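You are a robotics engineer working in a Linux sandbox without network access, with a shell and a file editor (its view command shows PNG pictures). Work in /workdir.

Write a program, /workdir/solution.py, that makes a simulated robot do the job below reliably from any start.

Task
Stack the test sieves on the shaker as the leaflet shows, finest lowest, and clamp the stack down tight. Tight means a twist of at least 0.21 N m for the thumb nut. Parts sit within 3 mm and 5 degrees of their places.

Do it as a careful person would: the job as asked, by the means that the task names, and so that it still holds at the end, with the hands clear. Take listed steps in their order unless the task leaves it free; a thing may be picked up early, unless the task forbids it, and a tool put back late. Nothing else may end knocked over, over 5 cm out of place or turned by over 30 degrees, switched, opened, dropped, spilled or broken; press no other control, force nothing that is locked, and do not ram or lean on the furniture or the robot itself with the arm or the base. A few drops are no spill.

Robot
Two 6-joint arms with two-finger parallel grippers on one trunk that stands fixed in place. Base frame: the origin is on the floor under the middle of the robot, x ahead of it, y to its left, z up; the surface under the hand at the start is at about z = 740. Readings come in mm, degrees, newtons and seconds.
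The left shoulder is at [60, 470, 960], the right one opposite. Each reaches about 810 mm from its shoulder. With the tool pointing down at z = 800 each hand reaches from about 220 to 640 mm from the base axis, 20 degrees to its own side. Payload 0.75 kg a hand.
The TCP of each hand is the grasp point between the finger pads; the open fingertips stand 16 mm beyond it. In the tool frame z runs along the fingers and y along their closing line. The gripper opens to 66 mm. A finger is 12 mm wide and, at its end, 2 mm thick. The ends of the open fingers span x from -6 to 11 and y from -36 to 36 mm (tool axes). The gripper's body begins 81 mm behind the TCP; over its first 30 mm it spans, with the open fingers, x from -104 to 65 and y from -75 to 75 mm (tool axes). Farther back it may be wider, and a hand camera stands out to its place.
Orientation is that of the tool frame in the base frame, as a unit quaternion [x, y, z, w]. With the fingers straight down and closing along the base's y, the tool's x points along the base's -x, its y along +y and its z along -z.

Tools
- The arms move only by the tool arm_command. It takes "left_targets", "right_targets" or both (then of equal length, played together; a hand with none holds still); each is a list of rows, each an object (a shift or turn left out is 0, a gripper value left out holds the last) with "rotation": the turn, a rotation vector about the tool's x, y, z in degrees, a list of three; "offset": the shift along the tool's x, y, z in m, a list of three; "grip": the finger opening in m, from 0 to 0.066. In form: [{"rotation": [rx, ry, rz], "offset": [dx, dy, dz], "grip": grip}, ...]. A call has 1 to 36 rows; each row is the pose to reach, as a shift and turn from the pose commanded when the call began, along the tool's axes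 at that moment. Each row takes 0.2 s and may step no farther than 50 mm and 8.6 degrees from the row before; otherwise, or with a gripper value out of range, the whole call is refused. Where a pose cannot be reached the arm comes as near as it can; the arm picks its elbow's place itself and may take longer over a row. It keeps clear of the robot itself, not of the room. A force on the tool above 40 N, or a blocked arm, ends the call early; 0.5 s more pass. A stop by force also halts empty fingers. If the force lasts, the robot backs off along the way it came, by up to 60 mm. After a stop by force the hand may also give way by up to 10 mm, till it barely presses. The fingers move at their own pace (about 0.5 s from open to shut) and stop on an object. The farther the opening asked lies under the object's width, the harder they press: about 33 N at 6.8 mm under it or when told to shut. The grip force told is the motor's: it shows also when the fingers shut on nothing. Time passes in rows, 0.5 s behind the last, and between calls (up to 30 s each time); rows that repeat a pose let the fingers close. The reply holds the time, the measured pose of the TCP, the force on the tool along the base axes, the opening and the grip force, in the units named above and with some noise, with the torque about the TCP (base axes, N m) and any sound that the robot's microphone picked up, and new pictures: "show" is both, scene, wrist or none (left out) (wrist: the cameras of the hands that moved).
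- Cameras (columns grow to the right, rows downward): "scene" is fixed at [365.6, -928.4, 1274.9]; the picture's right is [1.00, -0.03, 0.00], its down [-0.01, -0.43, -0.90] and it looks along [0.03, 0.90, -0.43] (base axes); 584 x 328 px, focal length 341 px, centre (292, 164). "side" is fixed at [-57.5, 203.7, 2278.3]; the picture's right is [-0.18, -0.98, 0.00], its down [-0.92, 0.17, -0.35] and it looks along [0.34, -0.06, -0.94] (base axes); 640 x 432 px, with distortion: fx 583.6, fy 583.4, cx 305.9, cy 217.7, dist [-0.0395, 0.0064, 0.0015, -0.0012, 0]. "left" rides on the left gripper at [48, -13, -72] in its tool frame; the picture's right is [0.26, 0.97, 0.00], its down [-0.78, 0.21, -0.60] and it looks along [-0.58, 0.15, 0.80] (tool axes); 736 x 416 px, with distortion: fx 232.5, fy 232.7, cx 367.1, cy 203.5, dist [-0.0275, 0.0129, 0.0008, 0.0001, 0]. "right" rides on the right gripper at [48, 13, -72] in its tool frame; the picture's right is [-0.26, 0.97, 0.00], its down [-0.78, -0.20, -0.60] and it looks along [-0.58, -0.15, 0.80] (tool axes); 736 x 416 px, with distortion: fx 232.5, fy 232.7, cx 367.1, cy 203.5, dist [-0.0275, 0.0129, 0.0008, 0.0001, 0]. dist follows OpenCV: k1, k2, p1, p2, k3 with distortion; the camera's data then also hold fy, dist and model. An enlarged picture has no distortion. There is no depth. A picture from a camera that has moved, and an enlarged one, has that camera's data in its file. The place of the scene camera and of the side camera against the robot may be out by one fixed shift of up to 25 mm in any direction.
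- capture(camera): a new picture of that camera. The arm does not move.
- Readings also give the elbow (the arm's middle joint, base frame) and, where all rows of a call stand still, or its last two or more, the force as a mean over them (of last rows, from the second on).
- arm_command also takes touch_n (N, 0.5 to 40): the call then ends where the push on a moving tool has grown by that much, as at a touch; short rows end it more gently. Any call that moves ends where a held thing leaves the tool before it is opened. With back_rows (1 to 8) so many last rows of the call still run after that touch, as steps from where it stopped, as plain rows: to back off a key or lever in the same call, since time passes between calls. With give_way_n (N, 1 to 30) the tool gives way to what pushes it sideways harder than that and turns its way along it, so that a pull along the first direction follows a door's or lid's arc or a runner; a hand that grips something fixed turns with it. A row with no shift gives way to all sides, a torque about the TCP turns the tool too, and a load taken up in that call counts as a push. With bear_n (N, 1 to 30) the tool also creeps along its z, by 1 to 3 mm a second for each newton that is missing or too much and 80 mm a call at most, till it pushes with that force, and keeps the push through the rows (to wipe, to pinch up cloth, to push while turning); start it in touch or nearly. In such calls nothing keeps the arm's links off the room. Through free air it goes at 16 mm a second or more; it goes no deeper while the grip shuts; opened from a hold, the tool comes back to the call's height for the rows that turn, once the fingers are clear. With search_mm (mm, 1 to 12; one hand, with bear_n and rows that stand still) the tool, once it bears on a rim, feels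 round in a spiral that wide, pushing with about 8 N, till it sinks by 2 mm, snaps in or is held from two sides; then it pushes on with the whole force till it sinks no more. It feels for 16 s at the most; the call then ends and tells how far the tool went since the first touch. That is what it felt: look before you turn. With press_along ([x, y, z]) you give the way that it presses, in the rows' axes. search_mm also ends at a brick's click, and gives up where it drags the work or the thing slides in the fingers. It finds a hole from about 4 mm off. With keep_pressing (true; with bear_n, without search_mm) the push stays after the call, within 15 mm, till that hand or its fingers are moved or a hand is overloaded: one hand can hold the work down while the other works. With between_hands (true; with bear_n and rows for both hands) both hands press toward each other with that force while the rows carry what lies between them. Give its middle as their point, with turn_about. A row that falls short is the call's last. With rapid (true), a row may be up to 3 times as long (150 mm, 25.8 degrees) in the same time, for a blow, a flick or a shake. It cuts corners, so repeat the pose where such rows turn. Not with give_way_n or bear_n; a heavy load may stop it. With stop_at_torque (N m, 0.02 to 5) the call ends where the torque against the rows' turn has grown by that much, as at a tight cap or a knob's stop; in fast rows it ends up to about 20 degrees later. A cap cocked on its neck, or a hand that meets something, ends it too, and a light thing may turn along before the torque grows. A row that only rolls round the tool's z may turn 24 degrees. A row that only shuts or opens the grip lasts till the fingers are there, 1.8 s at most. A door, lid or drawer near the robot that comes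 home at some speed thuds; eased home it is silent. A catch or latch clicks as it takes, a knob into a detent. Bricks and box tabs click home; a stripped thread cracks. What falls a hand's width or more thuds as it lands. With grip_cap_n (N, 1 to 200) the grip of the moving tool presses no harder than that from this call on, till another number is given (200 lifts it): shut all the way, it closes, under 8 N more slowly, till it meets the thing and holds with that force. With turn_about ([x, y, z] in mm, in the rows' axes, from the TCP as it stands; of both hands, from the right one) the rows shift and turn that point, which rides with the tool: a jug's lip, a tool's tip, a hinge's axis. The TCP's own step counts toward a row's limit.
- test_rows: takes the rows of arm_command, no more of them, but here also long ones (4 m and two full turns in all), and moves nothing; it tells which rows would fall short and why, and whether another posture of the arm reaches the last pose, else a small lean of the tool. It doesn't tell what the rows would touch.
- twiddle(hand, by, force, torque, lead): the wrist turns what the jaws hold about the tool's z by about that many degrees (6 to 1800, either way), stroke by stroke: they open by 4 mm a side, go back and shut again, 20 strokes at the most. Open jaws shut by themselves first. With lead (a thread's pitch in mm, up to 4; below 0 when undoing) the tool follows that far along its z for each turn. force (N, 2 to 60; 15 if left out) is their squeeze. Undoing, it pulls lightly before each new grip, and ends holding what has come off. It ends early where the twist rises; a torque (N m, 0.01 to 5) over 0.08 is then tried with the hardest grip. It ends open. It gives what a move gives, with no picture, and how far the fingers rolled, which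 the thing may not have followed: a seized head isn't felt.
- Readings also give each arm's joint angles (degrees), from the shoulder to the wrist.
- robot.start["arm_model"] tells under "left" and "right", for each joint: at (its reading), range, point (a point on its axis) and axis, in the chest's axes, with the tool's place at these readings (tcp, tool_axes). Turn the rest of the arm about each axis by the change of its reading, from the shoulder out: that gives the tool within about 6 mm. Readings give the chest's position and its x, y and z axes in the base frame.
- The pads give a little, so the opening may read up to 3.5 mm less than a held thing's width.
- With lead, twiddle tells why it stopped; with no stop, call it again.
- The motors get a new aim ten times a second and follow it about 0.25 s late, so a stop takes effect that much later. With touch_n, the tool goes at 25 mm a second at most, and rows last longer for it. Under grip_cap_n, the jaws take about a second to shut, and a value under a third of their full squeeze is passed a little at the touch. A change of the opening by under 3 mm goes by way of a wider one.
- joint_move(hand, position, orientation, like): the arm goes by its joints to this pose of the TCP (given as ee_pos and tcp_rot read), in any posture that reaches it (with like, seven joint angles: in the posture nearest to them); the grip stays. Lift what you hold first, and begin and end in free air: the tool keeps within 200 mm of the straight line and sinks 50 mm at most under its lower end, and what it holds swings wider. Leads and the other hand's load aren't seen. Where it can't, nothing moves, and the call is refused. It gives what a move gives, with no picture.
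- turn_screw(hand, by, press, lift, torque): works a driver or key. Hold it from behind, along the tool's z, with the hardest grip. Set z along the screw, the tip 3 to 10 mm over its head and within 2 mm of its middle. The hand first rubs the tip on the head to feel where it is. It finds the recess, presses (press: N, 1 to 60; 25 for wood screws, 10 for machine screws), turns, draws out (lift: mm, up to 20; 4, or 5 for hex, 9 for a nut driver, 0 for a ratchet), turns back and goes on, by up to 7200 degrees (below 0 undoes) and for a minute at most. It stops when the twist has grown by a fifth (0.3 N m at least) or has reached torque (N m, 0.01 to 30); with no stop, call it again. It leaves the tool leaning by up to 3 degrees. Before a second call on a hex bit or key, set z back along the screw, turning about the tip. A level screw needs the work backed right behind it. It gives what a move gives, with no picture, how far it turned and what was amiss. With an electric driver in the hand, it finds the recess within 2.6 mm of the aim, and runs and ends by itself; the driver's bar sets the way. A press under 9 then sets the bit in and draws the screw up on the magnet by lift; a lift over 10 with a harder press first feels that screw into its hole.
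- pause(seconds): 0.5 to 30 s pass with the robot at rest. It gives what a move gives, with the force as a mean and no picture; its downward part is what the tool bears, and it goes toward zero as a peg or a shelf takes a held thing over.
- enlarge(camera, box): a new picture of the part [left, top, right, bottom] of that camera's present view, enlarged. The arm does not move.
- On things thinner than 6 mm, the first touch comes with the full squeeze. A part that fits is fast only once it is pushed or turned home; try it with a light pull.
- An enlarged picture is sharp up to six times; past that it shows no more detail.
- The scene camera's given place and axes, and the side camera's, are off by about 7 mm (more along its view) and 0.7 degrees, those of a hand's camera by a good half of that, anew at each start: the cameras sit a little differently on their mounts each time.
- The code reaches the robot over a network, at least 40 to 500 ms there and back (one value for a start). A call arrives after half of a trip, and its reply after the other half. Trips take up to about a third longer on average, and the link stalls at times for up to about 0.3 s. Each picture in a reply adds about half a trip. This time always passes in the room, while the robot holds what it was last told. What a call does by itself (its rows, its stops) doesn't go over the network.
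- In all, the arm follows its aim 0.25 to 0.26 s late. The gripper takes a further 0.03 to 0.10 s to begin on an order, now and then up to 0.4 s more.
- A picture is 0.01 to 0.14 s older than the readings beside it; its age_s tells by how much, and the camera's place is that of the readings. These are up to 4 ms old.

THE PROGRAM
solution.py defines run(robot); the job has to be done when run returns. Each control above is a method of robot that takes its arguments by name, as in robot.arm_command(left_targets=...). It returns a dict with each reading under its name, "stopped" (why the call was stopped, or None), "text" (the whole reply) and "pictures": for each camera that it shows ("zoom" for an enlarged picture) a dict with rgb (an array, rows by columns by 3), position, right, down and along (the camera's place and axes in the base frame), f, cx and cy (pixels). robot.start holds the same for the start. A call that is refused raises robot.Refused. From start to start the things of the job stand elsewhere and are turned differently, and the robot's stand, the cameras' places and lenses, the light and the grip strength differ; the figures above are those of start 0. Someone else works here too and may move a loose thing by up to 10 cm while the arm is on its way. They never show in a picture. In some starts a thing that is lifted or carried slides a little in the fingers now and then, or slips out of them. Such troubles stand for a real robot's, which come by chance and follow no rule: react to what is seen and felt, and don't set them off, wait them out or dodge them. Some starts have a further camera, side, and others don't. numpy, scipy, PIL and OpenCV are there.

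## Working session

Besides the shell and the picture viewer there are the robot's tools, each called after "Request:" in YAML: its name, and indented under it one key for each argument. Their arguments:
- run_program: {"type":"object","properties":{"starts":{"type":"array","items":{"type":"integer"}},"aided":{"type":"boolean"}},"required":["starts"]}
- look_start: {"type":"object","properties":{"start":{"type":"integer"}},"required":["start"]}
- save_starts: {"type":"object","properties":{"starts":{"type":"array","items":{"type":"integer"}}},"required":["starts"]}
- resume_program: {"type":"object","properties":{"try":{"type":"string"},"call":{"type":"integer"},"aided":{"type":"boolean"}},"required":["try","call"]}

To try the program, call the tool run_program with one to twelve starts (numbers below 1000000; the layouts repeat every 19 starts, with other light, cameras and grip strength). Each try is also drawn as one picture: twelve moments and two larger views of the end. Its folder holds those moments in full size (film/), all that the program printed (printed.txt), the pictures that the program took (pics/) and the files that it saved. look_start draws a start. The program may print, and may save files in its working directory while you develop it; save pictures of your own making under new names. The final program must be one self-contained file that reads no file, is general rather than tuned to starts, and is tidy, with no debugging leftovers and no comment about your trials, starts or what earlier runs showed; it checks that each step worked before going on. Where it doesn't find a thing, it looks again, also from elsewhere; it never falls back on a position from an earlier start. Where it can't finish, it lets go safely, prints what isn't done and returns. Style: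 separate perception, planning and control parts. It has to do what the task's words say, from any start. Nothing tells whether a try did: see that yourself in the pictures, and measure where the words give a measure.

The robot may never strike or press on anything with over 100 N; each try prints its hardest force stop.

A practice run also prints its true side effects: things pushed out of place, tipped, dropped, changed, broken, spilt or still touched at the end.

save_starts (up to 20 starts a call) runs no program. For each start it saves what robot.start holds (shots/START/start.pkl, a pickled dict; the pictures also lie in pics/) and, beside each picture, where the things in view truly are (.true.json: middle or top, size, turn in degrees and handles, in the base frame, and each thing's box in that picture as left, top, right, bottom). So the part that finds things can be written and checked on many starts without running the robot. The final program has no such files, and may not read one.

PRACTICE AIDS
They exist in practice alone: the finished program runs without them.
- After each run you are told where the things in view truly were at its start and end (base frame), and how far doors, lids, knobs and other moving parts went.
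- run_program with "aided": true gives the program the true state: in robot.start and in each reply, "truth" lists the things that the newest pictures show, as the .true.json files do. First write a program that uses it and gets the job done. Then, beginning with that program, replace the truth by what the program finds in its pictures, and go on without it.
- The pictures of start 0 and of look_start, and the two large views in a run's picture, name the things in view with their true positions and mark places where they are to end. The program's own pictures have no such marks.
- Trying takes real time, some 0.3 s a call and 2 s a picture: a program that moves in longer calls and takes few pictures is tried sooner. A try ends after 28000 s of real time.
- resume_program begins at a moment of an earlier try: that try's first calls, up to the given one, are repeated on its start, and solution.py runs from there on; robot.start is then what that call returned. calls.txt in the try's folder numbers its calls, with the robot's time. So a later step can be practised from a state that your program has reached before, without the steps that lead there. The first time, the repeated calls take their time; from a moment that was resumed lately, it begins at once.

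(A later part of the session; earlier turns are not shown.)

Request:
run_program:
  starts: [104,111,108,100,102,36]

```text
start 104: the program ran to its end; ended at 1157 s after 686 calls; force stops 0; side effects: none; picture: runs/043_start104/film.png
truly, at the start (base frame, mm): catch pan middle [491.0, 422.0, 752.0], turned 12.0 degrees; test sieve middle [412.0, -94.0, 752.0], turned -10.0 degrees; test sieve middle [335.0, 219.0, 752.0], turned 173.0 degrees; test sieve middle [513.0, -415.0, 752.0], turned -51.0 degrees; test sieve middle [521.0, 299.0, 752.0], turned 34.0 degrees; test sieve middle [630.0, -256.0, 752.0], turned -102.0 degrees; test sieve middle [359.0, 406.0, 752.0], turned -151.0 degrees; test sieve middle [597.0, -88.0, 752.0], turned -9.0 degrees; sieve cover middle [535.0, 567.0, 753.0], turned 93.0 degrees; clamp yoke middle [340.0, -369.0, 747.0], turned 65.0 degrees; thumb nut middle [340.0, 14.0, 749.0], turned -59.0 degrees; thumb nut middle [311.0, 134.0, 749.0], turned -84.0 degrees
truly, at the end (base frame, mm): catch pan middle [491.0, 90.0, 798.0], turned -63.0 degrees; test sieve middle [490.0, 90.0, 816.0], turned -84.0 degrees; test sieve middle [491.0, 90.0, 834.0], turned 141.0 degrees; test sieve middle [491.0, 91.0, 852.0], turned 90.0 degrees; test sieve middle [491.0, 91.0, 870.0], turned -93.0 degrees; test sieve middle [491.0, 91.0, 887.0], turned 86.0 degrees; test sieve middle [491.0, 91.0, 905.0], turned 90.0 degrees; test sieve middle [491.0, 91.0, 923.0], turned 96.0 degrees; sieve cover middle [492.0, 90.0, 943.0], turned 52.0 degrees; clamp yoke middle [491.0, 90.0, 965.0], turned 90.0 degrees; thumb nut middle [490.0, 12.0, 981.0], turned -115.0 degrees; thumb nut middle [490.0, 168.0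, 981.0], turned -72.0 degrees
The sieves are stacked and clamped.

start 111: the program ran to its end; ended at 1191 s after 767 calls; force stops 0; side effects: none; picture: runs/043_start111/film.png
truly, at the start (base frame, mm): catch pan middle [526.0, 218.0, 752.0], turned -141.0 degrees; test sieve middle [425.0, -151.0, 752.0], turned -128.0 degrees; test sieve middle [351.0, 199.0, 752.0], turned 80.0 degrees; test sieve middle [488.0, -268.0, 752.0], turned -101.0 degrees; test sieve middle [543.0, 466.0, 752.0], turned 17.0 degrees; test sieve middle [367.0, -290.0, 752.0], turned -83.0 degrees; test sieve middle [329.0, 399.0, 752.0], turned 20.0 degrees; test sieve middle [654.0, -149.0, 752.0], turned 140.0 degrees; sieve cover middle [436.0, 445.0, 753.0], turned 1.0 degrees; clamp yoke middle [595.0, -366.0, 747.0], turned 97.0 degrees; thumb nut middle [328.0, 71.0, 749.0], turned -153.0 degrees; thumb nut middle [333.0, 11.0, 749.0], turned -30.0 degrees
truly, at the end (base frame, mm): catch pan middle [490.0, 40.0, 798.0], turned 10.0 degrees; test sieve middle [490.0, 40.0, 816.0], turned -88.0 degrees; test sieve middle [490.0, 39.0, 834.0], turned -147.0 degrees; test sieve middle [490.0, 39.0, 852.0], turned -84.0 degrees; test sieve middle [490.0, 39.0, 870.0], turned 90.0 degrees; test sieve middle [490.0, 38.0, 887.0], turned 95.0 degrees; test sieve middle [490.0, 39.0, 905.0], turned 90.0 degrees; test sieve middle [490.0, 39.0, 923.0], turned 84.0 degrees; sieve cover middle [489.0, 40.0, 943.0], turned -68.0 degrees; clamp yoke middle [489.0, 39.0, 965.0], turned 90.0 degrees; thumb nut middle [490.0, 118.0, 981.0], turned -147.0 degrees; thumb nut middle [490.0, -38.0, 981.0], turned -86.0 degrees
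The sieves are stacked and clamped.

start 108: the program ran to its end; ended at 1300 s after 832 calls; force stops 0; side effects: none; picture: runs/043_start108/film.png
truly, at the start (base frame, mm): catch pan middle [552.0, 404.0, 752.0], turned 80.0 degrees; test sieve middle [420.0, -133.0, 752.0], turned -69.0 degrees; test sieve middle [381.0, 109.0, 752.0], turned -68.0 degrees; test sieve middle [626.0, -301.0, 752.0], turned 4.0 degrees; test sieve middle [626.0, 210.0, 752.0], turned 103.0 degrees; test sieve middle [465.0, -261.0, 752.0], turned -82.0 degrees; test sieve middle [354.0, 283.0, 752.0], turned 7.0 degrees; test sieve middle [720.0, -169.0, 752.0], turned -128.0 degrees; sieve cover middle [416.0, 455.0, 753.0], turned 93.0 degrees; clamp yoke middle [391.0, -442.0, 747.0], turned -97.0 degrees; thumb nut middle [527.0, 292.0, 749.0], turned 180.0 degrees; thumb nut middle [362.0, -47.0, 749.0], turned -100.0 degrees
truly, at the end (base frame, mm): catch pan middle [540.0, 39.0, 798.0], turned -9.0 degrees; test sieve middle [540.0, 39.0, 816.0], turned -92.0 degrees; test sieve middle [540.0, 38.0, 834.0], turned -88.0 degrees; test sieve middle [540.0, 38.0, 852.0], turned 90.0 degrees; test sieve middle [539.0, 38.0, 870.0], turned 88.0 degrees; test sieve middle [539.0, 38.0, 887.0], turned -85.0 degrees; test sieve middle [539.0, 38.0, 905.0], turned -91.0 degrees; test sieve middle [540.0, 39.0, 923.0], turned -82.0 degrees; sieve cover middle [540.0, 39.0, 943.0], turned 91.0 degrees; clamp yoke middle [539.0, 40.0, 965.0], turned 90.0 degrees; thumb nut middle [540.0, 118.0, 981.0], turned 170.0 degrees; thumb nut middle [540.0, -38.0, 981.0], turned -85.0 degrees
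The sieves are stacked and clamped.

start 100: the program ran to its end; ended at 1100 s after 659 calls; force stops 0; side effects: none; picture: runs/043_start100/film.png
truly, at the start (base frame, mm): catch pan middle [514.0, 487.0, 752.0], turned 2.0 degrees; test sieve middle [341.0, 112.0, 752.0], turned 70.0 degrees; test sieve middle [465.0, 353.0, 752.0], turned -162.0 degrees; test sieve middle [356.0, -337.0, 752.0], turned -61.0 degrees; test sieve middle [351.0, 299.0, 752.0], turned -160.0 degrees; test sieve middle [346.0, -157.0, 752.0], turned -78.0 degrees; test sieve middle [373.0, 520.0, 752.0], turned 130.0 degrees; test sieve middle [603.0, -6.0, 752.0], turned 171.0 degrees; sieve cover middle [574.0, 613.0, 753.0], turned 66.0 degrees; clamp yoke middle [545.0, -204.0, 747.0], turned -41.0 degrees; thumb nut middle [604.0, 296.0, 749.0], turned 76.0 degrees; thumb nut middle [397.0, -59.0, 749.0], turned 170.0 degrees
truly, at the end (base frame, mm): catch pan middle [491.0, 140.0, 798.0], turned -90.0 degrees; test sieve middle [491.0, 140.0, 816.0], turned 92.0 degrees; test sieve middle [492.0, 140.0, 834.0], turned 91.0 degrees; test sieve middle [491.0, 140.0, 852.0], turned -93.0 degrees; test sieve middle [491.0, 140.0, 870.0], turned -91.0 degrees; test sieve middle [490.0, 139.0, 887.0], turned -86.0 degrees; test sieve middle [490.0, 139.0, 905.0], turned 69.0 degrees; test sieve middle [490.0, 140.0, 923.0], turned -81.0 degrees; sieve cover middle [490.0, 140.0, 943.0], turned 6.0 degrees; clamp yoke middle [490.0, 139.0, 965.0], turned 91.0 degrees; thumb nut middle [490.0, 218.0, 981.0], turned 23.0 degrees; thumb nut middle [490.0, 62.0, 981.0], turned 161.0 degrees
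The sieves are stacked and clamped.

start 102: the program ran to its end; ended at 1203 s after 754 calls; force stops 0; side effects: none; picture: runs/043_start102/film.png
truly, at the start (base frame, mm): catch pan middle [547.0, 415.0, 752.0], turned 109.0 degrees; test sieve middle [304.0, -15.0, 752.0], turned -114.0 degrees; test sieve middle [387.0, 238.0, 752.0], turned 159.0 degrees; test sieve middle [622.0, -201.0, 752.0], turned -137.0 degrees; test sieve middle [586.0, 271.0, 752.0], turned 30.0 degrees; test sieve middle [318.0, -232.0, 752.0], turned 5.0 degrees; test sieve middle [342.0, 499.0, 752.0], turned -119.0 degrees; test sieve middle [617.0, -76.0, 752.0], turned 106.0 degrees; sieve cover middle [513.0, 531.0, 753.0], turned 80.0 degrees; clamp yoke middle [447.0, -384.0, 747.0], turned -16.0 degrees; thumb nut middle [419.0, -62.0, 749.0], turned 155.0 degrees; thumb nut middle [399.0, -210.0, 749.0], turned -137.0 degrees
truly, at the end (base frame, mm): catch pan middle [489.0, 91.0, 798.0], turned 18.0 degrees; test sieve middle [490.0, 91.0, 816.0], turned -180.0 degrees; test sieve middle [489.0, 92.0, 834.0], turned -85.0 degrees; test sieve middle [489.0, 92.0, 852.0], turned -87.0 degrees; test sieve middle [489.0, 93.0, 870.0], turned 88.0 degrees; test sieve middle [489.0, 93.0, 887.0], turned 93.0 degrees; test sieve middle [489.0, 92.0, 905.0], turned 90.0 degrees; test sieve middle [489.0, 92.0, 923.0], turned 92.0 degrees; sieve cover middle [489.0, 91.0, 943.0], turned 20.0 degrees; clamp yoke middle [490.0, 89.0, 965.0], turned 90.0 degrees; thumb nut middle [490.0, 168.0, 981.0], turned 171.0 degrees; thumb nut middle [490.0, 12.0, 981.0], turned 154.0 degrees
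The sieves are stacked and clamped.

start 36: the program ran to its end; ended at 813 s after 520 calls; force stops 0; side effects: none; picture: runs/043_start36/film.png
truly, at the start (base frame, mm): catch pan middle [628.0, 411.0, 752.0], turned 117.0 degrees; test sieve middle [462.0, -100.0, 752.0], turned 54.0 degrees; test sieve middle [432.0, 264.0, 752.0], turned 132.0 degrees; test sieve middle [616.0, -191.0, 752.0], turned 90.0 degrees; test sieve middle [586.0, 294.0, 752.0], turned 159.0 degrees; test sieve middle [447.0, -246.0, 752.0], turned -62.0 degrees; test sieve middle [485.0, 427.0, 752.0], turned 9.0 degrees; test sieve middle [667.0, -60.0, 752.0], turned -151.0 degrees; sieve cover middle [555.0, 577.0, 753.0], turned -109.0 degrees; clamp yoke middle [573.0, -353.0, 747.0], turned -171.0 degrees; thumb nut middle [429.0, 165.0, 749.0], turned 20.0 degrees; thumb nut middle [666.0, 78.0, 749.0], turned -79.0 degrees
truly, at the end (base frame, mm): catch pan middle [541.0, 90.0, 798.0], turned 55.0 degrees; test sieve middle [541.0, 90.0, 816.0], turned 102.0 degrees; test sieve middle [540.0, 90.0, 834.0], turned -93.0 degrees; test sieve middle [539.0, 91.0, 852.0], turned -96.0 degrees; test sieve middle [539.0, 90.0, 870.0], turned -94.0 degrees; test sieve middle [538.0, 91.0, 887.0], turned -92.0 degrees; test sieve middle [539.0, 90.0, 905.0], turned -92.0 degrees; test sieve middle [539.0, 90.0, 923.0], turned -87.0 degrees; sieve cover middle [540.0, 90.0, 943.0], turned -128.0 degrees; clamp yoke middle [356.0, 8.0, 756.0], turned -90.0 degrees; thumb nut middle [429.0, 165.0, 749.0], turned 20.0 degrees; thumb nut middle [355.0, -95.0, 749.0], turned 3.0 degrees
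Not finished: the yoke is not where it was. Left: yoke not in place, first nut not in place, second nut not in place, first nut not tight, second nut not tight.
```

```bash
cd /workdir/runs/043_start36 && grep -nE "MOVE|HOOK|DRAG|DRIFT|FALLEN|TROUBLE|REFUSED|REPLY|FEEL|GAP|TWIST|END|Error" log.txt | tail -50; grep -n "stack yoke" log.txt | head
```

```text
34:[16 30s] HOOK black ('right', 'lean -46 spin 294') [  1.83 -23.93   0.  ]
57:[36 57s] MOVE pan  left twist 90 lean -20 spin 195 turn -60 cost 1.9 None 0.3s
101:[79 126s] MOVE purple  left twist 90 lean 35 spin 195 turn 45 cost 3.3 None 0.2s
131:[100 148s] MOVE blue label left twist -90 lean -10 spin 418 turn 137 cost 1.6 None 0.0s
165:[125 180s] MOVE green label right twist -90 lean 7 spin 167 turn -2 cost 3.0 [357.78  54.6 ] 3.5s
187:[147 214s] MOVE green label left twist -90 lean -10 spin 375 turn -180 cost 1.4 None 0.0s
222:[175 253s] MOVE yellow label left twist -90 lean 14 spin 369 turn 110 cost 1.4 None 0.0s
259:[204 297s] MOVE orange label right twist -90 lean 0 spin 148 turn -13 cost 2.8 [357.41 -46.73] 4.6s
278:[221 319s] MOVE orange label left twist 90 lean 14 spin 210 turn -15 cost 1.3 None 0.0s
322:[258 362s] MOVE red label left twist 90 lean 14 spin 294 turn -99 cost 1.3 None 0.0s
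361:[289 406s] MOVE black label right twist 90 lean 21 spin 279 turn 51 cost 3.8 [357.17  55.48] 3.0s
380:[306 428s] MOVE black label left twist 90 lean 14 spin 209 turn -15 cost 1.4 None 0.0s
414:[330 460s] MOVE cover  left twist 0 lean 24 spin 345 turn -15 cost 1.9 None 0.2s
459:[369 514s] DRAG [669.19  77.89 757.99] [277.5  40.  -24. ] [  9.79 -74.36   0.  ] held [-0.01 -0.    1.  ] [-68.5   -0.06  -2.72] 0.1s
473:[378 529s] DRAG [678.93  15.05 757.99] [247.5  40.   -8. ] [-28.7  -69.29   0.  ] held [-0.02 -0.    1.  ] [-68.57  -0.05  -2.54] 0.2s
487:[387 540s] DRAG [656.5  -31.02 757.99] [232.5  48.    0. ] [-45.66 -59.5    0.  ] held [-0.08  0.    1.  ] [-68.58  -0.03  -2.47] 0.1s
527:[421 588s] MOVE yoke  right twist 0 lean 0 spin 9 turn 81 cost 5.3 [356.95   4.8 ] 2.0s
546:[438 616s] MOVE yoke  left twist 0 lean 35 spin 271 turn -2 cost 3.8 None 0.0s
554:[442 626s] TROUBLE Trouble('the yoke is not where it was')
556:[442 626s] MOVE yoke  right twist 0 lean 0 spin 288 turn 162 cost 5.3 [357.06 -97.39] 2.7s
562:[446 639s] TROUBLE Trouble('the yoke is not where it was')
581:[462 673s] MOVE yoke  left twist 0 lean 35 spin 271 turn -1 cost 3.8 None 0.0s
589:[466 682s] TROUBLE Trouble('the yoke is not where it was')
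591:[466 682s] MOVE yoke  right twist 0 lean 0 spin 288 turn 162 cost 5.3 [357.03 -97.35] 2.9s
597:[470 696s] TROUBLE Trouble('the yoke is not where it was')
616:[486 729s] MOVE yoke  left twist 0 lean 35 spin 271 turn -1 cost 3.8 None 0.0s
624:[490 738s] TROUBLE Trouble('the yoke is not where it was')
626:[490 738s] MOVE yoke  right twist 0 lean 0 spin 288 turn 162 cost 5.3 [356.97 -97.36] 2.7s
632:[494 751s] TROUBLE Trouble('the yoke is not where it was')
651:[510 785s] MOVE yoke  left twist 0 lean 35 spin 271 turn -1 cost 3.8 None 0.0s
659:[514 794s] TROUBLE Trouble('the yoke is not where it was')
661:[514 794s] MOVE yoke  right twist 0 lean 0 spin 287 turn 163 cost 5.3 [356.98 -97.32] 2.6s
667:[518 807s] TROUBLE Trouble('the yoke is not where it was')
670:[520 813s] END cpu 179
526:[421 588s]  stack yoke
555:[442 626s]  stack yoke
563:[446 639s]  stack yoke
590:[466 682s]  stack yoke
598:[470 696s]  stack yoke
625:[490 738s]  stack yoke
633:[494 751s]  stack yoke
660:[514 794s]  stack yoke
```

View /workdir/runs/043_start36/film.png

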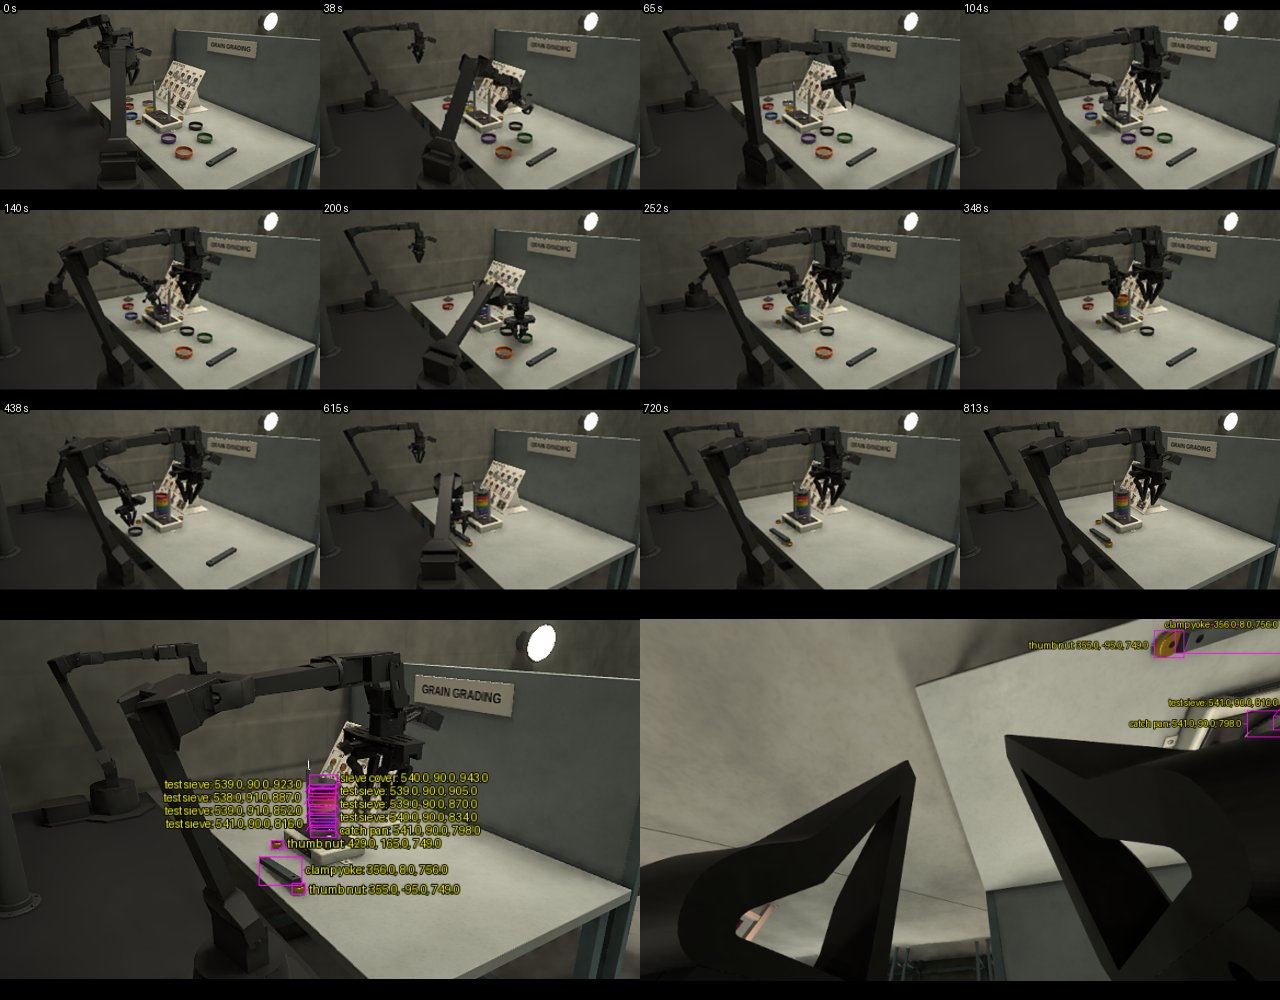

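```bash
cd /workdir/runs/043_start36 && sed -n 495,585p log.txt | cut -c1-200
```

```text
[393 547s]   sink 20.3 [ 0.25  0.54 -0.16 -0.06 -0.11  0.32] F [ 1.2   1.1   2.7  -0.15  0.16 -0.06] w 23.5
[394 550s]   SLIDE [-51.74 -67.44   0.  ] [-0.14 -1.59 -3.27 -0.1   0.35 -0.36] [11.3   7.   -4.4  -0.03  0.12  0.01]
[395 552s]   SLIDE [ 6.09  7.93 24.  ] [ 0.24  2.84  2.    0.33 -0.22  0.58] [ 0.3  -0.6  -6.8   0.   -0.1   0.04]
[396 552s]   look 99 right [135.   0. 576. 250.]
[396 552s]     track yoke OK sup 1.00 sh 1.00 sc 0.87 [-0.05 -0.07  0.51 -0.01 -0.47 -0.06]
[396 552s]     track second nut OK sup 1.00 sh 1.00 sc 0.80 [ 3.01  5.74 -0.21 -0.02  0.03  0.  ]
[399 562s]  release yoke [ 0.    0.    0.38  0.18 -0.1   0.  ]
[402 565s]   look 100 right [116.  63. 641. 359.]
[402 565s]     track yoke OK sup 1.00 sh 1.00 sc 0.84 [-3.82 -0.27  0.18 -0.05  0.22 -0.45]
[402 565s]  rests True [-3.12 -0.07  0.   -0.    0.01 -0.32]
[404 568s]   look 101 right [233.  27. 542. 202.]
[404 568s]     track second nut OK sup 1.00 sh 1.00 sc 0.83 [ 0.65  0.21  0.66  0.05 -0.09 -0.01]
[404 568s]  move_away second nut
[404 568s]  pick second nut right
[406 572s]   look 102 right [130.   0. 571. 250.]
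[406 572s]     track second nut OK sup 0.98 sh 1.00 sc 0.81 [-0.58 -0.54 -0.28 -0.02 -0.03  0.  ]
[408 573s]   dock [ -0.83  -1.34 -27.    -0.05  -0.15  -0.18] -> [ 1.32 -0.03  0.18  0.17  0.05 -0.04]
[409 573s]   look 103 right [137.   0. 579. 250.]
[409 573s]     track second nut OK sup 0.98 sh 1.00 sc 0.82 [ 0.01 -0.35 -0.06  0.04 -0.04 -0.01]
[410 574s]   sink 16.8 [ 0.2   0.89 -0.08  0.04  0.1   0.23] F [ 0.6  -0.1   2.9  -0.07  0.1   0.03] w 49.6
[413 577s]   look 104 right [146.  31. 587. 281.]
[413 577s]     track second nut OK sup 1.00 sh 0.73 sc 0.87 [ 0.1  -0.44  0.27 -0.03  0.11  0.  ]
[413 577s]  set_down right 
[415 582s]   look 105 right [145.  32. 586. 282.]
[415 582s]     track second nut OK sup 1.00 sh 0.73 sc 0.84 [-0.25 -0.14 -0.02 -0.04  0.07 -0.  ]
[417 584s]   dock [ -0.34   1.72 -15.13   0.03   0.13  -0.03] -> [-0.18 -1.03 -1.28 -0.01 -0.01  0.02]
[418 585s]   sink 11.8 [-0.   -0.02 -2.38 -0.18 -0.04  0.08] F [-1.   -1.4   6.9  -0.1   0.09  0.  ] w 30.7
[418 585s]  release second nut [ 0.    0.   -0.12  0.1  -0.17  0.  ]
[421 588s]   look 106 right [134.   0. 575. 250.]
[421 588s]     track second nut OK sup 0.98 sh 1.00 sc 0.82 [-0.23  0.29 -0.15  0.06 -0.03 -0.  ]
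[421 588s]  rests True [-0.23  0.21  0.    0.   -0.   -0.  ]
[421 588s]  stack yoke
[421 588s] MOVE yoke  right twist 0 lean 0 spin 9 turn 81 cost 5.3 [356.95   4.8 ] 2.0s
[421 588s]  pick yoke right
[423 596s]   look 107 right [ 71.   0. 581. 288.]
[423 596s]     track yoke OK sup 1.00 sh 0.68 sc 0.86 [-1.   -0.17  0.43 -0.03  0.14 -0.04]
[425 598s]   dock [ -1.12   1.28 -26.23  -0.14  -0.1   -0.01] -> [ 0.25 -1.4  -1.49 -0.05  0.27  0.14]
[426 598s]   look 108 right [  0.   0. 561. 317.]
[426 598s]     track yoke OK sup 1.00 sh 0.68 sc 0.87 [-0.15 -0.08  0.2  -0.01  0.03 -0.02]
[427 598s]   sink 17.9 [ 0.14  0.13 -0.57  0.   -0.09 -0.26] F [ 0.5   0.6   2.9   0.    0.03 -0.08] w 43.6
[430 601s]   look 109 right [  0.   0. 608. 343.]
[430 601s]     track yoke OK sup 1.00 sh 0.43 sc 0.89 [ 0.72  0.87 -0.19  0.31 -0.4   0.1 ]
[430 601s]  set_down right 
[432 609s]   look 110 right [  0.   0. 610. 345.]
[432 609s]     track yoke OK sup 1.00 sh 0.43 sc 0.89 [ 0.58 -0.29 -0.84  0.39 -0.28  0.14]
[434 612s]   dock [  1.48   1.71 -13.64  -0.04  -0.31  -0.23] -> [-0.09 -2.75 -2.03 -0.11  0.28 -0.33]
[435 612s]   sink 12.5 [ -1.08  -1.69 -10.7   -0.57   0.25   0.16] F [-3.3  -4.5  12.8  -0.27  0.2  -0.04] w 23.7
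[435 612s]  release yoke [ 0.    0.    8.2  -0.54 -0.68 -0.  ]
[438 616s]   look 111 right [ 45.   0. 580. 302.]
[438 616s]     track yoke OK sup 0.75 sh 0.70 sc 0.58 [ 0.59 -2.18  0.57 -0.02  0.    1.44]
[438 616s]  rests True [ 0.32 -1.92  0.   -0.    0.    1.24]
[438 616s] MOVE yoke  left twist 0 lean 35 spin 271 turn -2 cost 3.8 None 0.0s
[438 616s]  pick yoke left
[438 616s]  park right
[441 626s]   look 112 left [294.   0. 736. 250.]
[441 626s]     track yoke FAIL sup 0.42 sh 0.61 sc 0.36 [ 0.1  -0.7   0.14 -0.01  0.04  0.64]
[442 626s]   look 113 left None
[442 626s]     track second nut FAIL sup 0.43 sh 1.00 sc 0.31 [ 0.95  0.01 -1.01  0.01 -0.18  0.03]
[442 626s]     adopt yoke [ 522.65 -515.58  753.99] sc 0.66
[442 626s] TROUBLE Trouble('the yoke is not where it was')
[442 626s]  stack yoke
[442 626s] MOVE yoke  right twist 0 lean 0 spin 288 turn 162 cost 5.3 [357.06 -97.39] 2.7s
[442 626s]  pick yoke right
[442 626s]  park left
[445 639s]   look 114 right [ 69.   0. 581. 289.]
[445 639s]     track yoke FAIL sup 0.07 sh 0.64 sc 0.00 [ -5.37 -12.1    0.17  -0.07   0.05   1.32]
[446 639s]   look 115 right None
[446 639s] TROUBLE Trouble('the yoke is not where it was')
[446 639s]  stack yoke
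[446 639s]  park right
[449 648s]   look 116 left [160   0 576 235]
[449 648s]     track shaker OK sup 0.98 sh 0.55 sc 0.73 [-0.81  0.02 -0.47  0.02  0.21  0.08]
[449 648s]     track first nut OK sup 0.76 sh 1.00 sc 0.55 [ 0.8  -0.05 -0.34 -0.02 -0.07 -0.05]
[451 652s]   look 117 left [160   0 576 235]
[451 652s]     track first nut OK sup 0.90 sh 1.00 sc 0.61 [ 0.64 -0.83 -0.22 -0.1  -0.06 -0.04]
[453 657s]   look 118 left [160   0 576 235]
[453 657s]     track first nut OK sup 0.97 sh 1.00 sc 0.68 [-0.12 -0.72  0.26 -0.04 -0.01 -0.03]
[455 660s]   look 119 left [160   0 576 235]
[455 660s]  park left
[458 666s]   look 120 right [160   0 576 235]
[458 666s]     adopt second nut [356.44 -95.14 758.  ] sc 0.67
[460 669s]   look 121 right [160   0 576 235]
[462 673s]   look 122 right [160   0 576 235]
[462 673s]     track second nut OK sup 0.85 sh 1.00 sc 0.60 [ 0.83 -0.2  -0.21 -0.04 -0.02  0.03]
[462 673s]     track first nut OK sup 0.98 sh 1.00 sc 0.79 [-0.72 -0.84 -0.98 -0.13  0.07  0.04]
[462 673s]     adopt yoke [359.91  10.17 754.  ] sc 0.72
[462 673s] MOVE yoke  left twist 0 lean 35 spin 271 turn -1 cost 3.8 None 0.0s
[462 673s]  pick yoke left
[462 673s]  park right
[465 682s]   look 123 left [294.   0. 736. 250.]
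[465 682s]     track yoke FAIL sup 0.42 sh 0.61 sc 0.35 [-0.1  -1.29  0.2  -0.01  0.07  1.01]
```

```bash
cd /workdir/runs && for s in 104 111 108 100 102; do echo "== $s"; grep -E "HOOK|DRAG|DRIFT|FALLEN|TROUBLE|REFUSED|REPLY|FEEL|TWIST|END|Error|LOWER.*False|CENTRE" 043_start$s/log.txt | cut -c1-170; done
```

```text
== 104
[83 117s]  CENTRE [ 1.4   0.61 -0.26] -> [-0.1  -0.46  0.18] 2
[113 159s]  CENTRE [-0.7  -0.11  0.04] -> [-0.7  -0.11  0.04] 0
[145 208s]  CENTRE [ 0.4   0.42 -0.25] -> [ 0.4   0.42 -0.25] 0
[173 248s]  CENTRE [ 0.53  0.03 -0.31] -> [ 0.53  0.03 -0.31] 0
[215 314s]  CENTRE [ 0.32  0.4  -0.44] -> [ 0.32  0.4  -0.44] 0
[253 363s]  CENTRE [-0.34 -0.28 -0.12] -> [-0.34 -0.28 -0.12] 0
[302 434s]  CENTRE [ 1.11 -0.02 -0.25] -> [0.4  0.15 0.88] 1
[329 471s]  CENTRE [ 0.23 -0.61 -0.56] -> [ 0.23 -0.61 -0.56] 0
[354 515s]  FALLEN yoke [357.22 -98.32 754.18] tilt 4 0.63
[392 580s]  DRIFT 0.7 [0.63 0.37]
[534 870s]    REPLY arm_command stopped in row 3 (left hand): the torque grew by the amount asked; the commanded pose is now the measured one ['stopped in row 3 (left han
[551 887s]  TWIST 0.44000000000000006
[668 1133s]    REPLY arm_command stopped in row 3 (left hand): the torque grew by the amount asked; the commanded pose is now the measured one ['stopped in row 3 (left ha
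[683 1151s]  TWIST 0.51
[686 1157s] END cpu 127
== 111
[40 69s]  LOWER pan False
[100 135s]  CENTRE [0.64 0.45 0.56] -> [0.64 0.45 0.56] 0
[130 179s]  LOWER blue False
[141 187s]  CENTRE [1.11 0.17 0.7 ] -> [ 0.58 -0.14  0.62] 1
[164 220s]  CENTRE [-1.15 -0.08  0.24] -> [-0.5   0.65  0.29] 2
[190 258s]  CENTRE [-0.67 -0.33  0.34] -> [-0.67 -0.33  0.34] 0
[217 295s]  CENTRE [-0.18  0.26 -0.04] -> [-0.18  0.26 -0.04] 0
[258 347s]  CENTRE [-0.55 -0.89 -0.38] -> [-0.24 -0.38  0.23] 1
[284 384s]  LOWER black False
[302 398s]  LOWER black False
[317 411s]  CENTRE [ 0.07 -0.77 -0.39] -> [ 0.07 -0.77 -0.39] 0
[347 448s]  CENTRE [ 0.88 -0.98 -1.26] -> [-0.2  -0.16  0.29] 1
[414 540s]  DRIFT 1.0 [-0.94  0.11]
[450 582s]    REPLY arm_command stopped in row 2 (right hand): it sank and bears again, or is held from two sides; the commanded pose is now the measured one ['the right 
[451 582s]   FEEL [-1.93  0.22 -5.69]
[541 791s]    REPLY arm_command stopped in row 15 (right hand): the torque grew by the amount asked; the commanded pose is now the measured one ['stopped in row 15 (right
[567 818s]  TWIST 0.27999999999999997
[607 886s]  TWIST 0.32
[737 1150s]  TWIST 0.28
[764 1185s]  TWIST 0.31999999999999995
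[767 1191s] END cpu 122
== 108
[96 137s]  CENTRE [-0.09 -0.38  0.96] -> [-0.09 -0.38  0.96] 0
[122 170s]  CENTRE [ 0.5  -0.45 -0.56] -> [ 0.5  -0.45 -0.56] 0
[158 214s]  CENTRE [ 1.35 -0.32  0.54] -> [0.17 0.17 0.51] 3
[190 253s]  CENTRE [-0.32 -2.77 -0.09] -> [-0.88 -0.29  0.52] 4
[238 319s]  CENTRE [ 0.46 -1.16 -0.39] -> [-0.6   0.06 -0.54] 3
[267 351s]  CENTRE [-1.65 -1.97 -0.75] -> [-0.46 -0.48  1.93] 4
[315 426s]  CENTRE [ 0.08 -1.9  -0.99] -> [ 0.08 -0.14  1.01] 2
[337 455s]  CENTRE [-0.17 -0.71 -0.64] -> [-0.17 -0.71 -0.64] 0
[396 548s]  DRIFT 2.3 [-0.9  -2.11]
[447 616s]  CENTRE [-1.52 -2.22  0.29] -> [-0.45  0.17  0.27] 4
[508 700s]  DRIFT 0.8 [-0.65 -0.46]
[657 999s]    REPLY arm_command stopped in row 6 (right hand): the torque grew by the amount asked; the commanded pose is now the measured one ['stopped in row 6 (right h
[683 1023s]  TWIST 0.43
[803 1270s]    REPLY arm_command stopped in row 3 (left hand): the torque grew by the amount asked; the commanded pose is now the measured one ['stopped in row 3 (left ha
[829 1294s]  TWIST 0.39
[832 1300s] END cpu 140
== 100
[70 104s]  CENTRE [ 0.44  0.21 -0.  ] -> [ 0.44  0.21 -0.  ] 0
[92 138s]  CENTRE [-0.4   1.16 -0.31] -> [ 0.61  0.59 -0.21] 1
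[140 205s]  CENTRE [-0.05  1.41 -0.57] -> [ 0.2  -0.55  0.59] 2
[163 232s]  CENTRE [ 0.99  0.04 -0.27] -> [ 0.99  0.04 -0.27] 0
[203 290s]  CENTRE [ 0.07 -0.86 -0.21] -> [ 0.07 -0.86 -0.21] 0
[228 323s]  CENTRE [-0.09 -0.35 -0.11] -> [-0.09 -0.35 -0.11] 0
[271 387s]  CENTRE [-0.32 -0.41  0.24] -> [-0.32 -0.41  0.24] 0
[292 416s]  CENTRE [-0.24 -0.1  -0.47] -> [-0.24 -0.1  -0.47] 0
[326 469s]    REPLY arm_command stopped in row 11 (left hand): the held thing left the tool; the commanded pose is now the measured one ['stopped in row 11 (left hand): t
[326 469s] TROUBLE Stopped('the left arm stopped: stopped in row 11 (left hand): the held thing left the tool; the commanded pose is now the measured one')
[332 482s]  FALLEN yoke [314.98 106.   747.02] tilt 2 0.63
[371 550s]  DRIFT 0.4 [-0.43  0.09]
[494 804s]    REPLY arm_command stopped in row 4 (left hand): the torque grew by the amount asked; the commanded pose is now the measured one ['stopped in row 4 (left han
[520 828s]  TWIST 0.42000000000000004
[630 1068s]    REPLY arm_command stopped in row 4 (left hand): the torque grew by the amount asked; the commanded pose is now the measured one ['stopped in row 4 (left ha
[656 1094s]  TWIST 0.4
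[659 1100s] END cpu 143
== 102
[61 88s]  CENTRE [-0.4  -1.11 -0.73] -> [-0.32  0.55 -0.29] 3
[84 120s]  CENTRE [-0.71 -0.17 -0.05] -> [-0.71 -0.17 -0.05] 0
[91 132s] TROUBLE Trouble('the green is not where it was')
[131 191s]  CENTRE [ 0.26 -0.68  0.08] -> [ 0.26 -0.68  0.08] 0
[153 221s]  CENTRE [-1.26 -0.72 -0.42] -> [ 0.44  0.33 -0.64] 1
[184 263s]  CENTRE [ 2.5   0.11 -0.11] -> [ 0.7  -0.12  0.5 ] 3
[212 306s]  CENTRE [ 0.03  0.24 -0.83] -> [ 0.03  0.24 -0.83] 0
[247 352s]  CENTRE [ 2.72  1.05 -0.23] -> [ 1.2  -0.15  0.41] 4
[250 356s] TROUBLE Trouble('the black does not sit in its place')
[253 370s]  FALLEN black [493.87  94.45 927.84] tilt 6 0.63
[279 402s]  CENTRE [ 0.36 -0.05  1.16] -> [ 0.36 -0.05  1.16] 0
[282 404s] TROUBLE Trouble('the black does not sit in its place')
[284 413s]  FALLEN black [490.49  92.54 926.98] tilt 8 0.63
[320 452s]  CENTRE [-0.59 -1.5   0.67] -> [-0.12 -0.24  2.1 ] 4
[323 454s] TROUBLE Trouble('the black does not sit in its place')
[325 465s]  FALLEN black [490.55  92.43 927.22] tilt 5 0.63
[351 491s]  LOWER black False
[376 511s]  CENTRE [-0.94  0.54 -0.71] -> [ 0.18 -0.51  0.26] 1
[402 545s]  CENTRE [ 0.21 -0.2  -0.47] -> [ 0.21 -0.2  -0.47] 0
[459 635s]  DRIFT 2.0 [-1.33  1.45]
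[602 908s]    REPLY arm_command stopped in row 3 (left hand): the torque grew by the amount asked; the commanded pose is now the measured one ['stopped in row 3 (left han
[618 924s]  TWIST 0.53
[734 1178s]    REPLY arm_command stopped in row 4 (left hand): the torque grew by the amount asked; the commanded pose is now the measured one ['stopped in row 4 (left ha
[751 1196s]  TWIST 0.4600000000000001
[754 1202s] END cpu 160
```

View /workdir/runs/043_start36/o113.jpg

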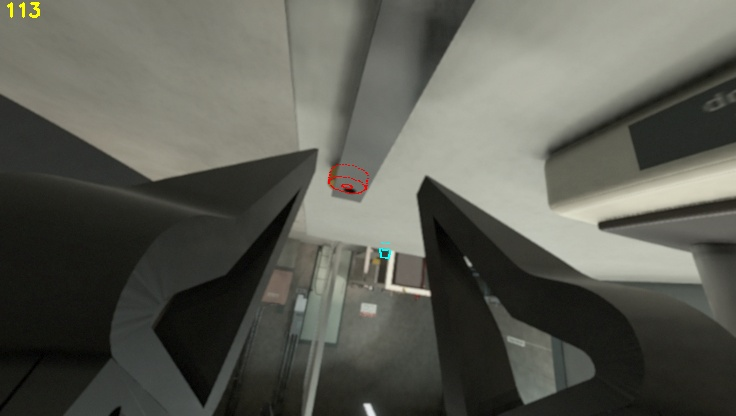

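```bash
cd /workdir/runs && grep -nE "MOVE yoke|release yoke|FALLEN" 043_start104/log.txt; sed -n '/stack black/,/stack cover/p' 043_start102/log.txt | grep -E "release|rests|CENTRE|LOWER|sink|MOVE|FALLEN|track black" | cut -c1-170
```

```text
413:[332 474s] MOVE yoke  right twist 0 lean 0 spin 65 turn 40 cost 3.3 [355.61 -99.21] 2.8s
430:[349 501s]  release yoke [ 0.   -0.    6.47 -0.42 -0.31 -0.  ]
437:[354 515s]  FALLEN yoke [357.22 -98.32 754.18] tilt 4 0.63
441:[357 528s] MOVE yoke  left twist 0 lean 24 spin 285 turn -15 cost 1.8 None 0.0s
502:[383 561s]  release yoke [-0.2   0.58  0.86 -0.03 -0.01 -0.16]
[218 319s]     track black OK sup 0.93 sh 0.93 sc 0.69 [ 0.72  0.06  0.08  0.07 -0.1   0.  ]
[220 322s]     track black OK sup 0.97 sh 1.00 sc 0.77 [-0.23  0.06 -0.18  0.01  0.    0.02]
[220 322s] MOVE black label right twist -90 lean 48 spin 151 turn -16 cost 5.7 None 0.0s
[222 324s]     track black OK sup 0.96 sh 0.95 sc 0.80 [-0.4  -0.22 -0.06  0.07  0.03 -0.14]
[225 326s]     track black OK sup 0.96 sh 0.89 sc 0.80 [ 0.13  0.19  0.09  0.03 -0.02  0.04]
[226 327s]   sink 14.7 [ 0.79  1.93  1.94  0.28 -0.27  0.41] F [-1.2  -1.7   3.8  -0.01  0.08  0.07] w 19.9
[229 330s]     track black OK sup 0.94 sh 0.56 sc 0.74 [-2.88 -2.99  1.   -0.43 -2.24 -1.46]
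[231 339s]     track black OK sup 0.86 sh 0.56 sc 0.68 [ 0.48  0.34 -0.35  0.58 -0.37  0.38]
[234 341s]     track black OK sup 0.89 sh 0.55 sc 0.69 [ 0.19  0.09  0.03 -0.08 -0.14  0.13]
[241 348s]   sink 5.9 [-1.54  0.47 -1.19 -0.02 -0.06  0.16] F [ 0.6   0.8   4.4  -0.12  0.07  0.01] w 2.2
[242 348s]   sink 4.7 [-0.63 -0.6  -2.85 -0.25  0.34 -0.04] F [ 2.5   5.    5.   -0.09 -0.05  0.02] w 2.2
[243 349s]   sink 3.3 [-0.55 -0.77 -1.27 -0.47  0.2   0.02] F [ 3.    6.    7.1  -0.08 -0.02  0.01] w 2.2
[243 349s]  LOWER black True
[247 352s]  CENTRE [ 2.72  1.05 -0.23] -> [ 1.2  -0.15  0.41] 4
[247 352s]  release black [ 1.17 -0.35  0.41  0.34 -0.37 -0.18]
[250 356s]     track black OK sup 0.97 sh 0.96 sc 0.75 [ 1.47  0.18  3.15  0.81 -7.03  0.03]
[250 356s]  rests True [ 2.33  0.14  2.68  0.8  -6.88 -0.01]
[253 370s]  FALLEN black [493.87  94.45 927.84] tilt 6 0.63
[255 375s]     track black OK sup 0.95 sh 0.82 sc 0.70 [ 0.06 -0.08 -1.24 -0.15  0.09 -0.01]
[257 376s]     track black OK sup 0.95 sh 0.83 sc 0.69 [ 0.19  0.05 -0.26  0.05 -0.13  0.  ]
[259 380s]     track black OK sup 0.97 sh 0.81 sc 0.72 [-0.63 -0.19 -0.13  0.21 -0.49 -0.  ]
[259 380s] MOVE black  left twist -90 lean 7 spin 45 turn 90 cost 1.6 None 0.5s
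[261 383s]     track black OK sup 0.93 sh 0.78 sc 0.71 [-0.62 -0.04 -0.25  0.09 -0.26 -0.02]
[264 385s]     track black OK sup 0.91 sh 0.71 sc 0.73 [-0.25 -0.51 -0.17  0.03 -0.23  0.01]
[265 387s]   sink 15.5 [-0.63  0.07 -0.95 -0.01  0.05  0.24] F [ 0.3  -0.6   3.7   0.02  0.12  0.  ] w 20.0
[268 389s]     track black OK sup 0.98 sh 0.63 sc 0.72 [ 0.88  2.3  -2.66  0.15 -0.01 -0.2 ]
[270 394s]     track black OK sup 0.97 sh 0.63 sc 0.77 [-0.    0.03 -0.19  0.03 -0.01 -0.02]
[273 396s]     track black OK sup 0.96 sh 0.63 sc 0.73 [-0.01 -0.08 -0.14 -0.15 -0.    0.04]
[278 401s]   sink 5.4 [ 0.03  0.59 -1.46  0.17  0.18  0.22] F [ 7.2  -4.8   8.1  -0.12  0.23 -0.05] w 0.7
[279 402s]   sink 5.0 [-0.64  0.06 -2.16  0.07  0.15  0.04] F [ 4.8  -3.8   9.9  -0.15  0.13 -0.08] w 0.8
[279 402s]  LOWER black True
[279 402s]  CENTRE [ 0.36 -0.05  1.16] -> [ 0.36 -0.05  1.16] 0
[279 402s]  release black [-0.25 -0.35  1.16  0.19  0.2   0.19]
[282 404s]     track black OK sup 0.95 sh 0.78 sc 0.72 [ 1.79 -1.77  2.44  3.16  7.85  0.04]
[282 404s]  rests True [-0.5  -0.89  2.29  3.11  7.64 -0.1 ]
[284 413s]  FALLEN black [490.49  92.54 926.98] tilt 8 0.63
[286 417s]     track black OK sup 0.98 sh 0.84 sc 0.75 [ 0.38  0.19 -0.29  0.03  0.46  0.  ]
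[288 419s]     track black OK sup 0.97 sh 0.85 sc 0.74 [0.24 0.13 0.03 0.01 0.06 0.  ]
[290 422s]     track black OK sup 0.97 sh 0.90 sc 0.78 [-0.01 -0.13 -0.24  0.08 -0.14 -0.01]
[290 422s] MOVE black label left twist 90 lean 7 spin 221 turn -86 cost 1.8 None 0.2s
[292 426s]     track black OK sup 0.95 sh 0.85 sc 0.77 [-0.26 -0.18 -0.1   0.05 -0.03  0.02]
[295 428s]     track black OK sup 0.98 sh 0.71 sc 0.81 [-0.08 -0.11 -0.2  -0.01  0.07  0.01]
[300 432s]   sink 16.9 [ 0.19  0.31  0.52 -0.15 -0.05  0.16] F [ 0.9  -1.6   3.9  -0.03  0.15  0.08] w 20.3
[303 434s]     track black OK sup 0.99 sh 0.55 sc 0.80 [-1.23 -1.11 -0.23  0.44  0.27  0.29]
[305 439s]     track black OK sup 0.96 sh 0.55 sc 0.74 [-0.02 -0.03  0.18 -0.07 -0.13  0.01]
[308 441s]     track black OK sup 0.93 sh 0.55 sc 0.76 [ 0.01 -0.07  0.1  -0.08 -0.05  0.03]
[315 448s]   sink 5.7 [0.45 2.5  0.04 0.38 0.02 0.51] F [ 5.6  -4.8   7.   -0.19 -0.02  0.05] w 1.2
[316 449s]   sink 3.5 [ 0.1  -0.31 -1.67  0.21  0.08  0.02] F [ 7.3  -5.3   9.7  -0.2  -0.08  0.08] w 1.5
[316 449s]  LOWER black True
[320 452s]  CENTRE [-0.59 -1.5   0.67] -> [-0.12 -0.24  2.1 ] 4
[320 452s]  release black [ 0.12  0.41  2.1   0.85  1.01 -0.23]
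[323 454s]     track black OK sup 0.89 sh 0.76 sc 0.64 [ 0.13 -2.24  2.43  5.93  1.34  0.04]
[323 454s]  rests True [-0.18 -0.23  1.94  5.66  1.27 -0.06]
[325 465s]  FALLEN black [490.55  92.43 927.22] tilt 5 0.63
[327 469s]     track black OK sup 0.96 sh 0.83 sc 0.70 [ 0.29 -0.16 -0.44  0.79  1.12 -0.01]
[329 471s]     track black OK sup 0.98 sh 0.85 sc 0.72 [ 0.05 -0.15  0.14  0.1   0.1   0.  ]
[329 471s] MOVE black label left twist 90 lean 7 spin 214 turn -4 cost 1.5 None 0.2s
[331 473s]     track black OK sup 0.97 sh 0.84 sc 0.78 [ 0.2   0.23 -0.25  0.06  0.08  0.  ]
[334 475s]     track black OK sup 0.96 sh 0.73 sc 0.79 [ 0.22 -0.28 -0.47  0.02  0.09  0.02]
[335 476s]   sink 16.2 [ 0.02  1.39 -0.28  0.09 -0.22  0.32] F [ 1.   -1.7   3.7   0.1   0.04  0.1 ] w 20.3
[338 478s]     track black OK sup 0.98 sh 0.54 sc 0.79 [ 0.52 -0.51 -0.33 -0.24  0.38  0.13]
[340 481s]     track black OK sup 0.99 sh 0.54 sc 0.80 [-0.02  0.   -0.13  0.1  -0.15 -0.01]
[343 484s]     track black OK sup 0.97 sh 0.54 sc 0.80 [-0.05 -0.01 -0.07  0.03 -0.07 -0.01]
[348 488s]   sink 6.3 [-0.97  2.31 -2.27  0.49  0.37  0.15] F [ 6.7  -6.5   9.9   0.08 -0.19  0.13] w 1.1
[349 489s]   sink 5.8 [-0.49  1.12 -5.28  0.6   0.31  0.26] F [ 5.7  -5.5  11.9   0.05 -0.12  0.12] w 1.1
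[350 490s]   sink 5.8 [-0.62  1.45 -5.69  0.47  0.53  0.02] F [ 0.9  -1.9   9.3  -0.06 -0.15  0.02] w 1.1
[351 491s]  LOWER black False
[352 491s]     track black OK sup 0.98 sh 0.54 sc 0.80 [ 0.19 -0.13  0.3   0.66  1.04  0.07]
[355 493s]     track black OK sup 0.99 sh 0.54 sc 0.80 [ 0.4  -0.3   1.03 -0.58  1.46  0.31]
[358 496s]     track black OK sup 1.00 sh 0.54 sc 0.80 [-0.38  0.31 -1.22  0.73 -1.08 -0.32]
[369 505s]     track black OK sup 0.98 sh 0.54 sc 0.81 [-0.13  0.04 -0.27  0.21 -0.28 -0.07]
[374 509s]   sink 5.9 [ 0.25 -0.29  1.41 -0.15 -0.03  0.07] F [ 2.7  -2.    3.1   0.02  0.12  0.09] w 1.1
[375 510s]   sink 2.1 [ 0.25  0.58 -0.29  0.    0.01  0.17] F [ 5.4  -5.4   7.3   0.3   0.1   0.12] w 1.0
[375 510s]  LOWER black True
[376 511s]  CENTRE [-0.94  0.54 -0.71] -> [ 0.18 -0.51  0.26] 1
[376 511s]  release black [-0.39  1.21  0.26 -0.24 -0.23 -0.18]
[379 513s]     track black OK sup 0.94 sh 0.77 sc 0.78 [ 0.42  0.1  -0.51 -0.17  0.15  0.  ]
[379 513s]  rests True [ 0.29  0.06 -0.45 -0.16  0.15  0.  ]
```

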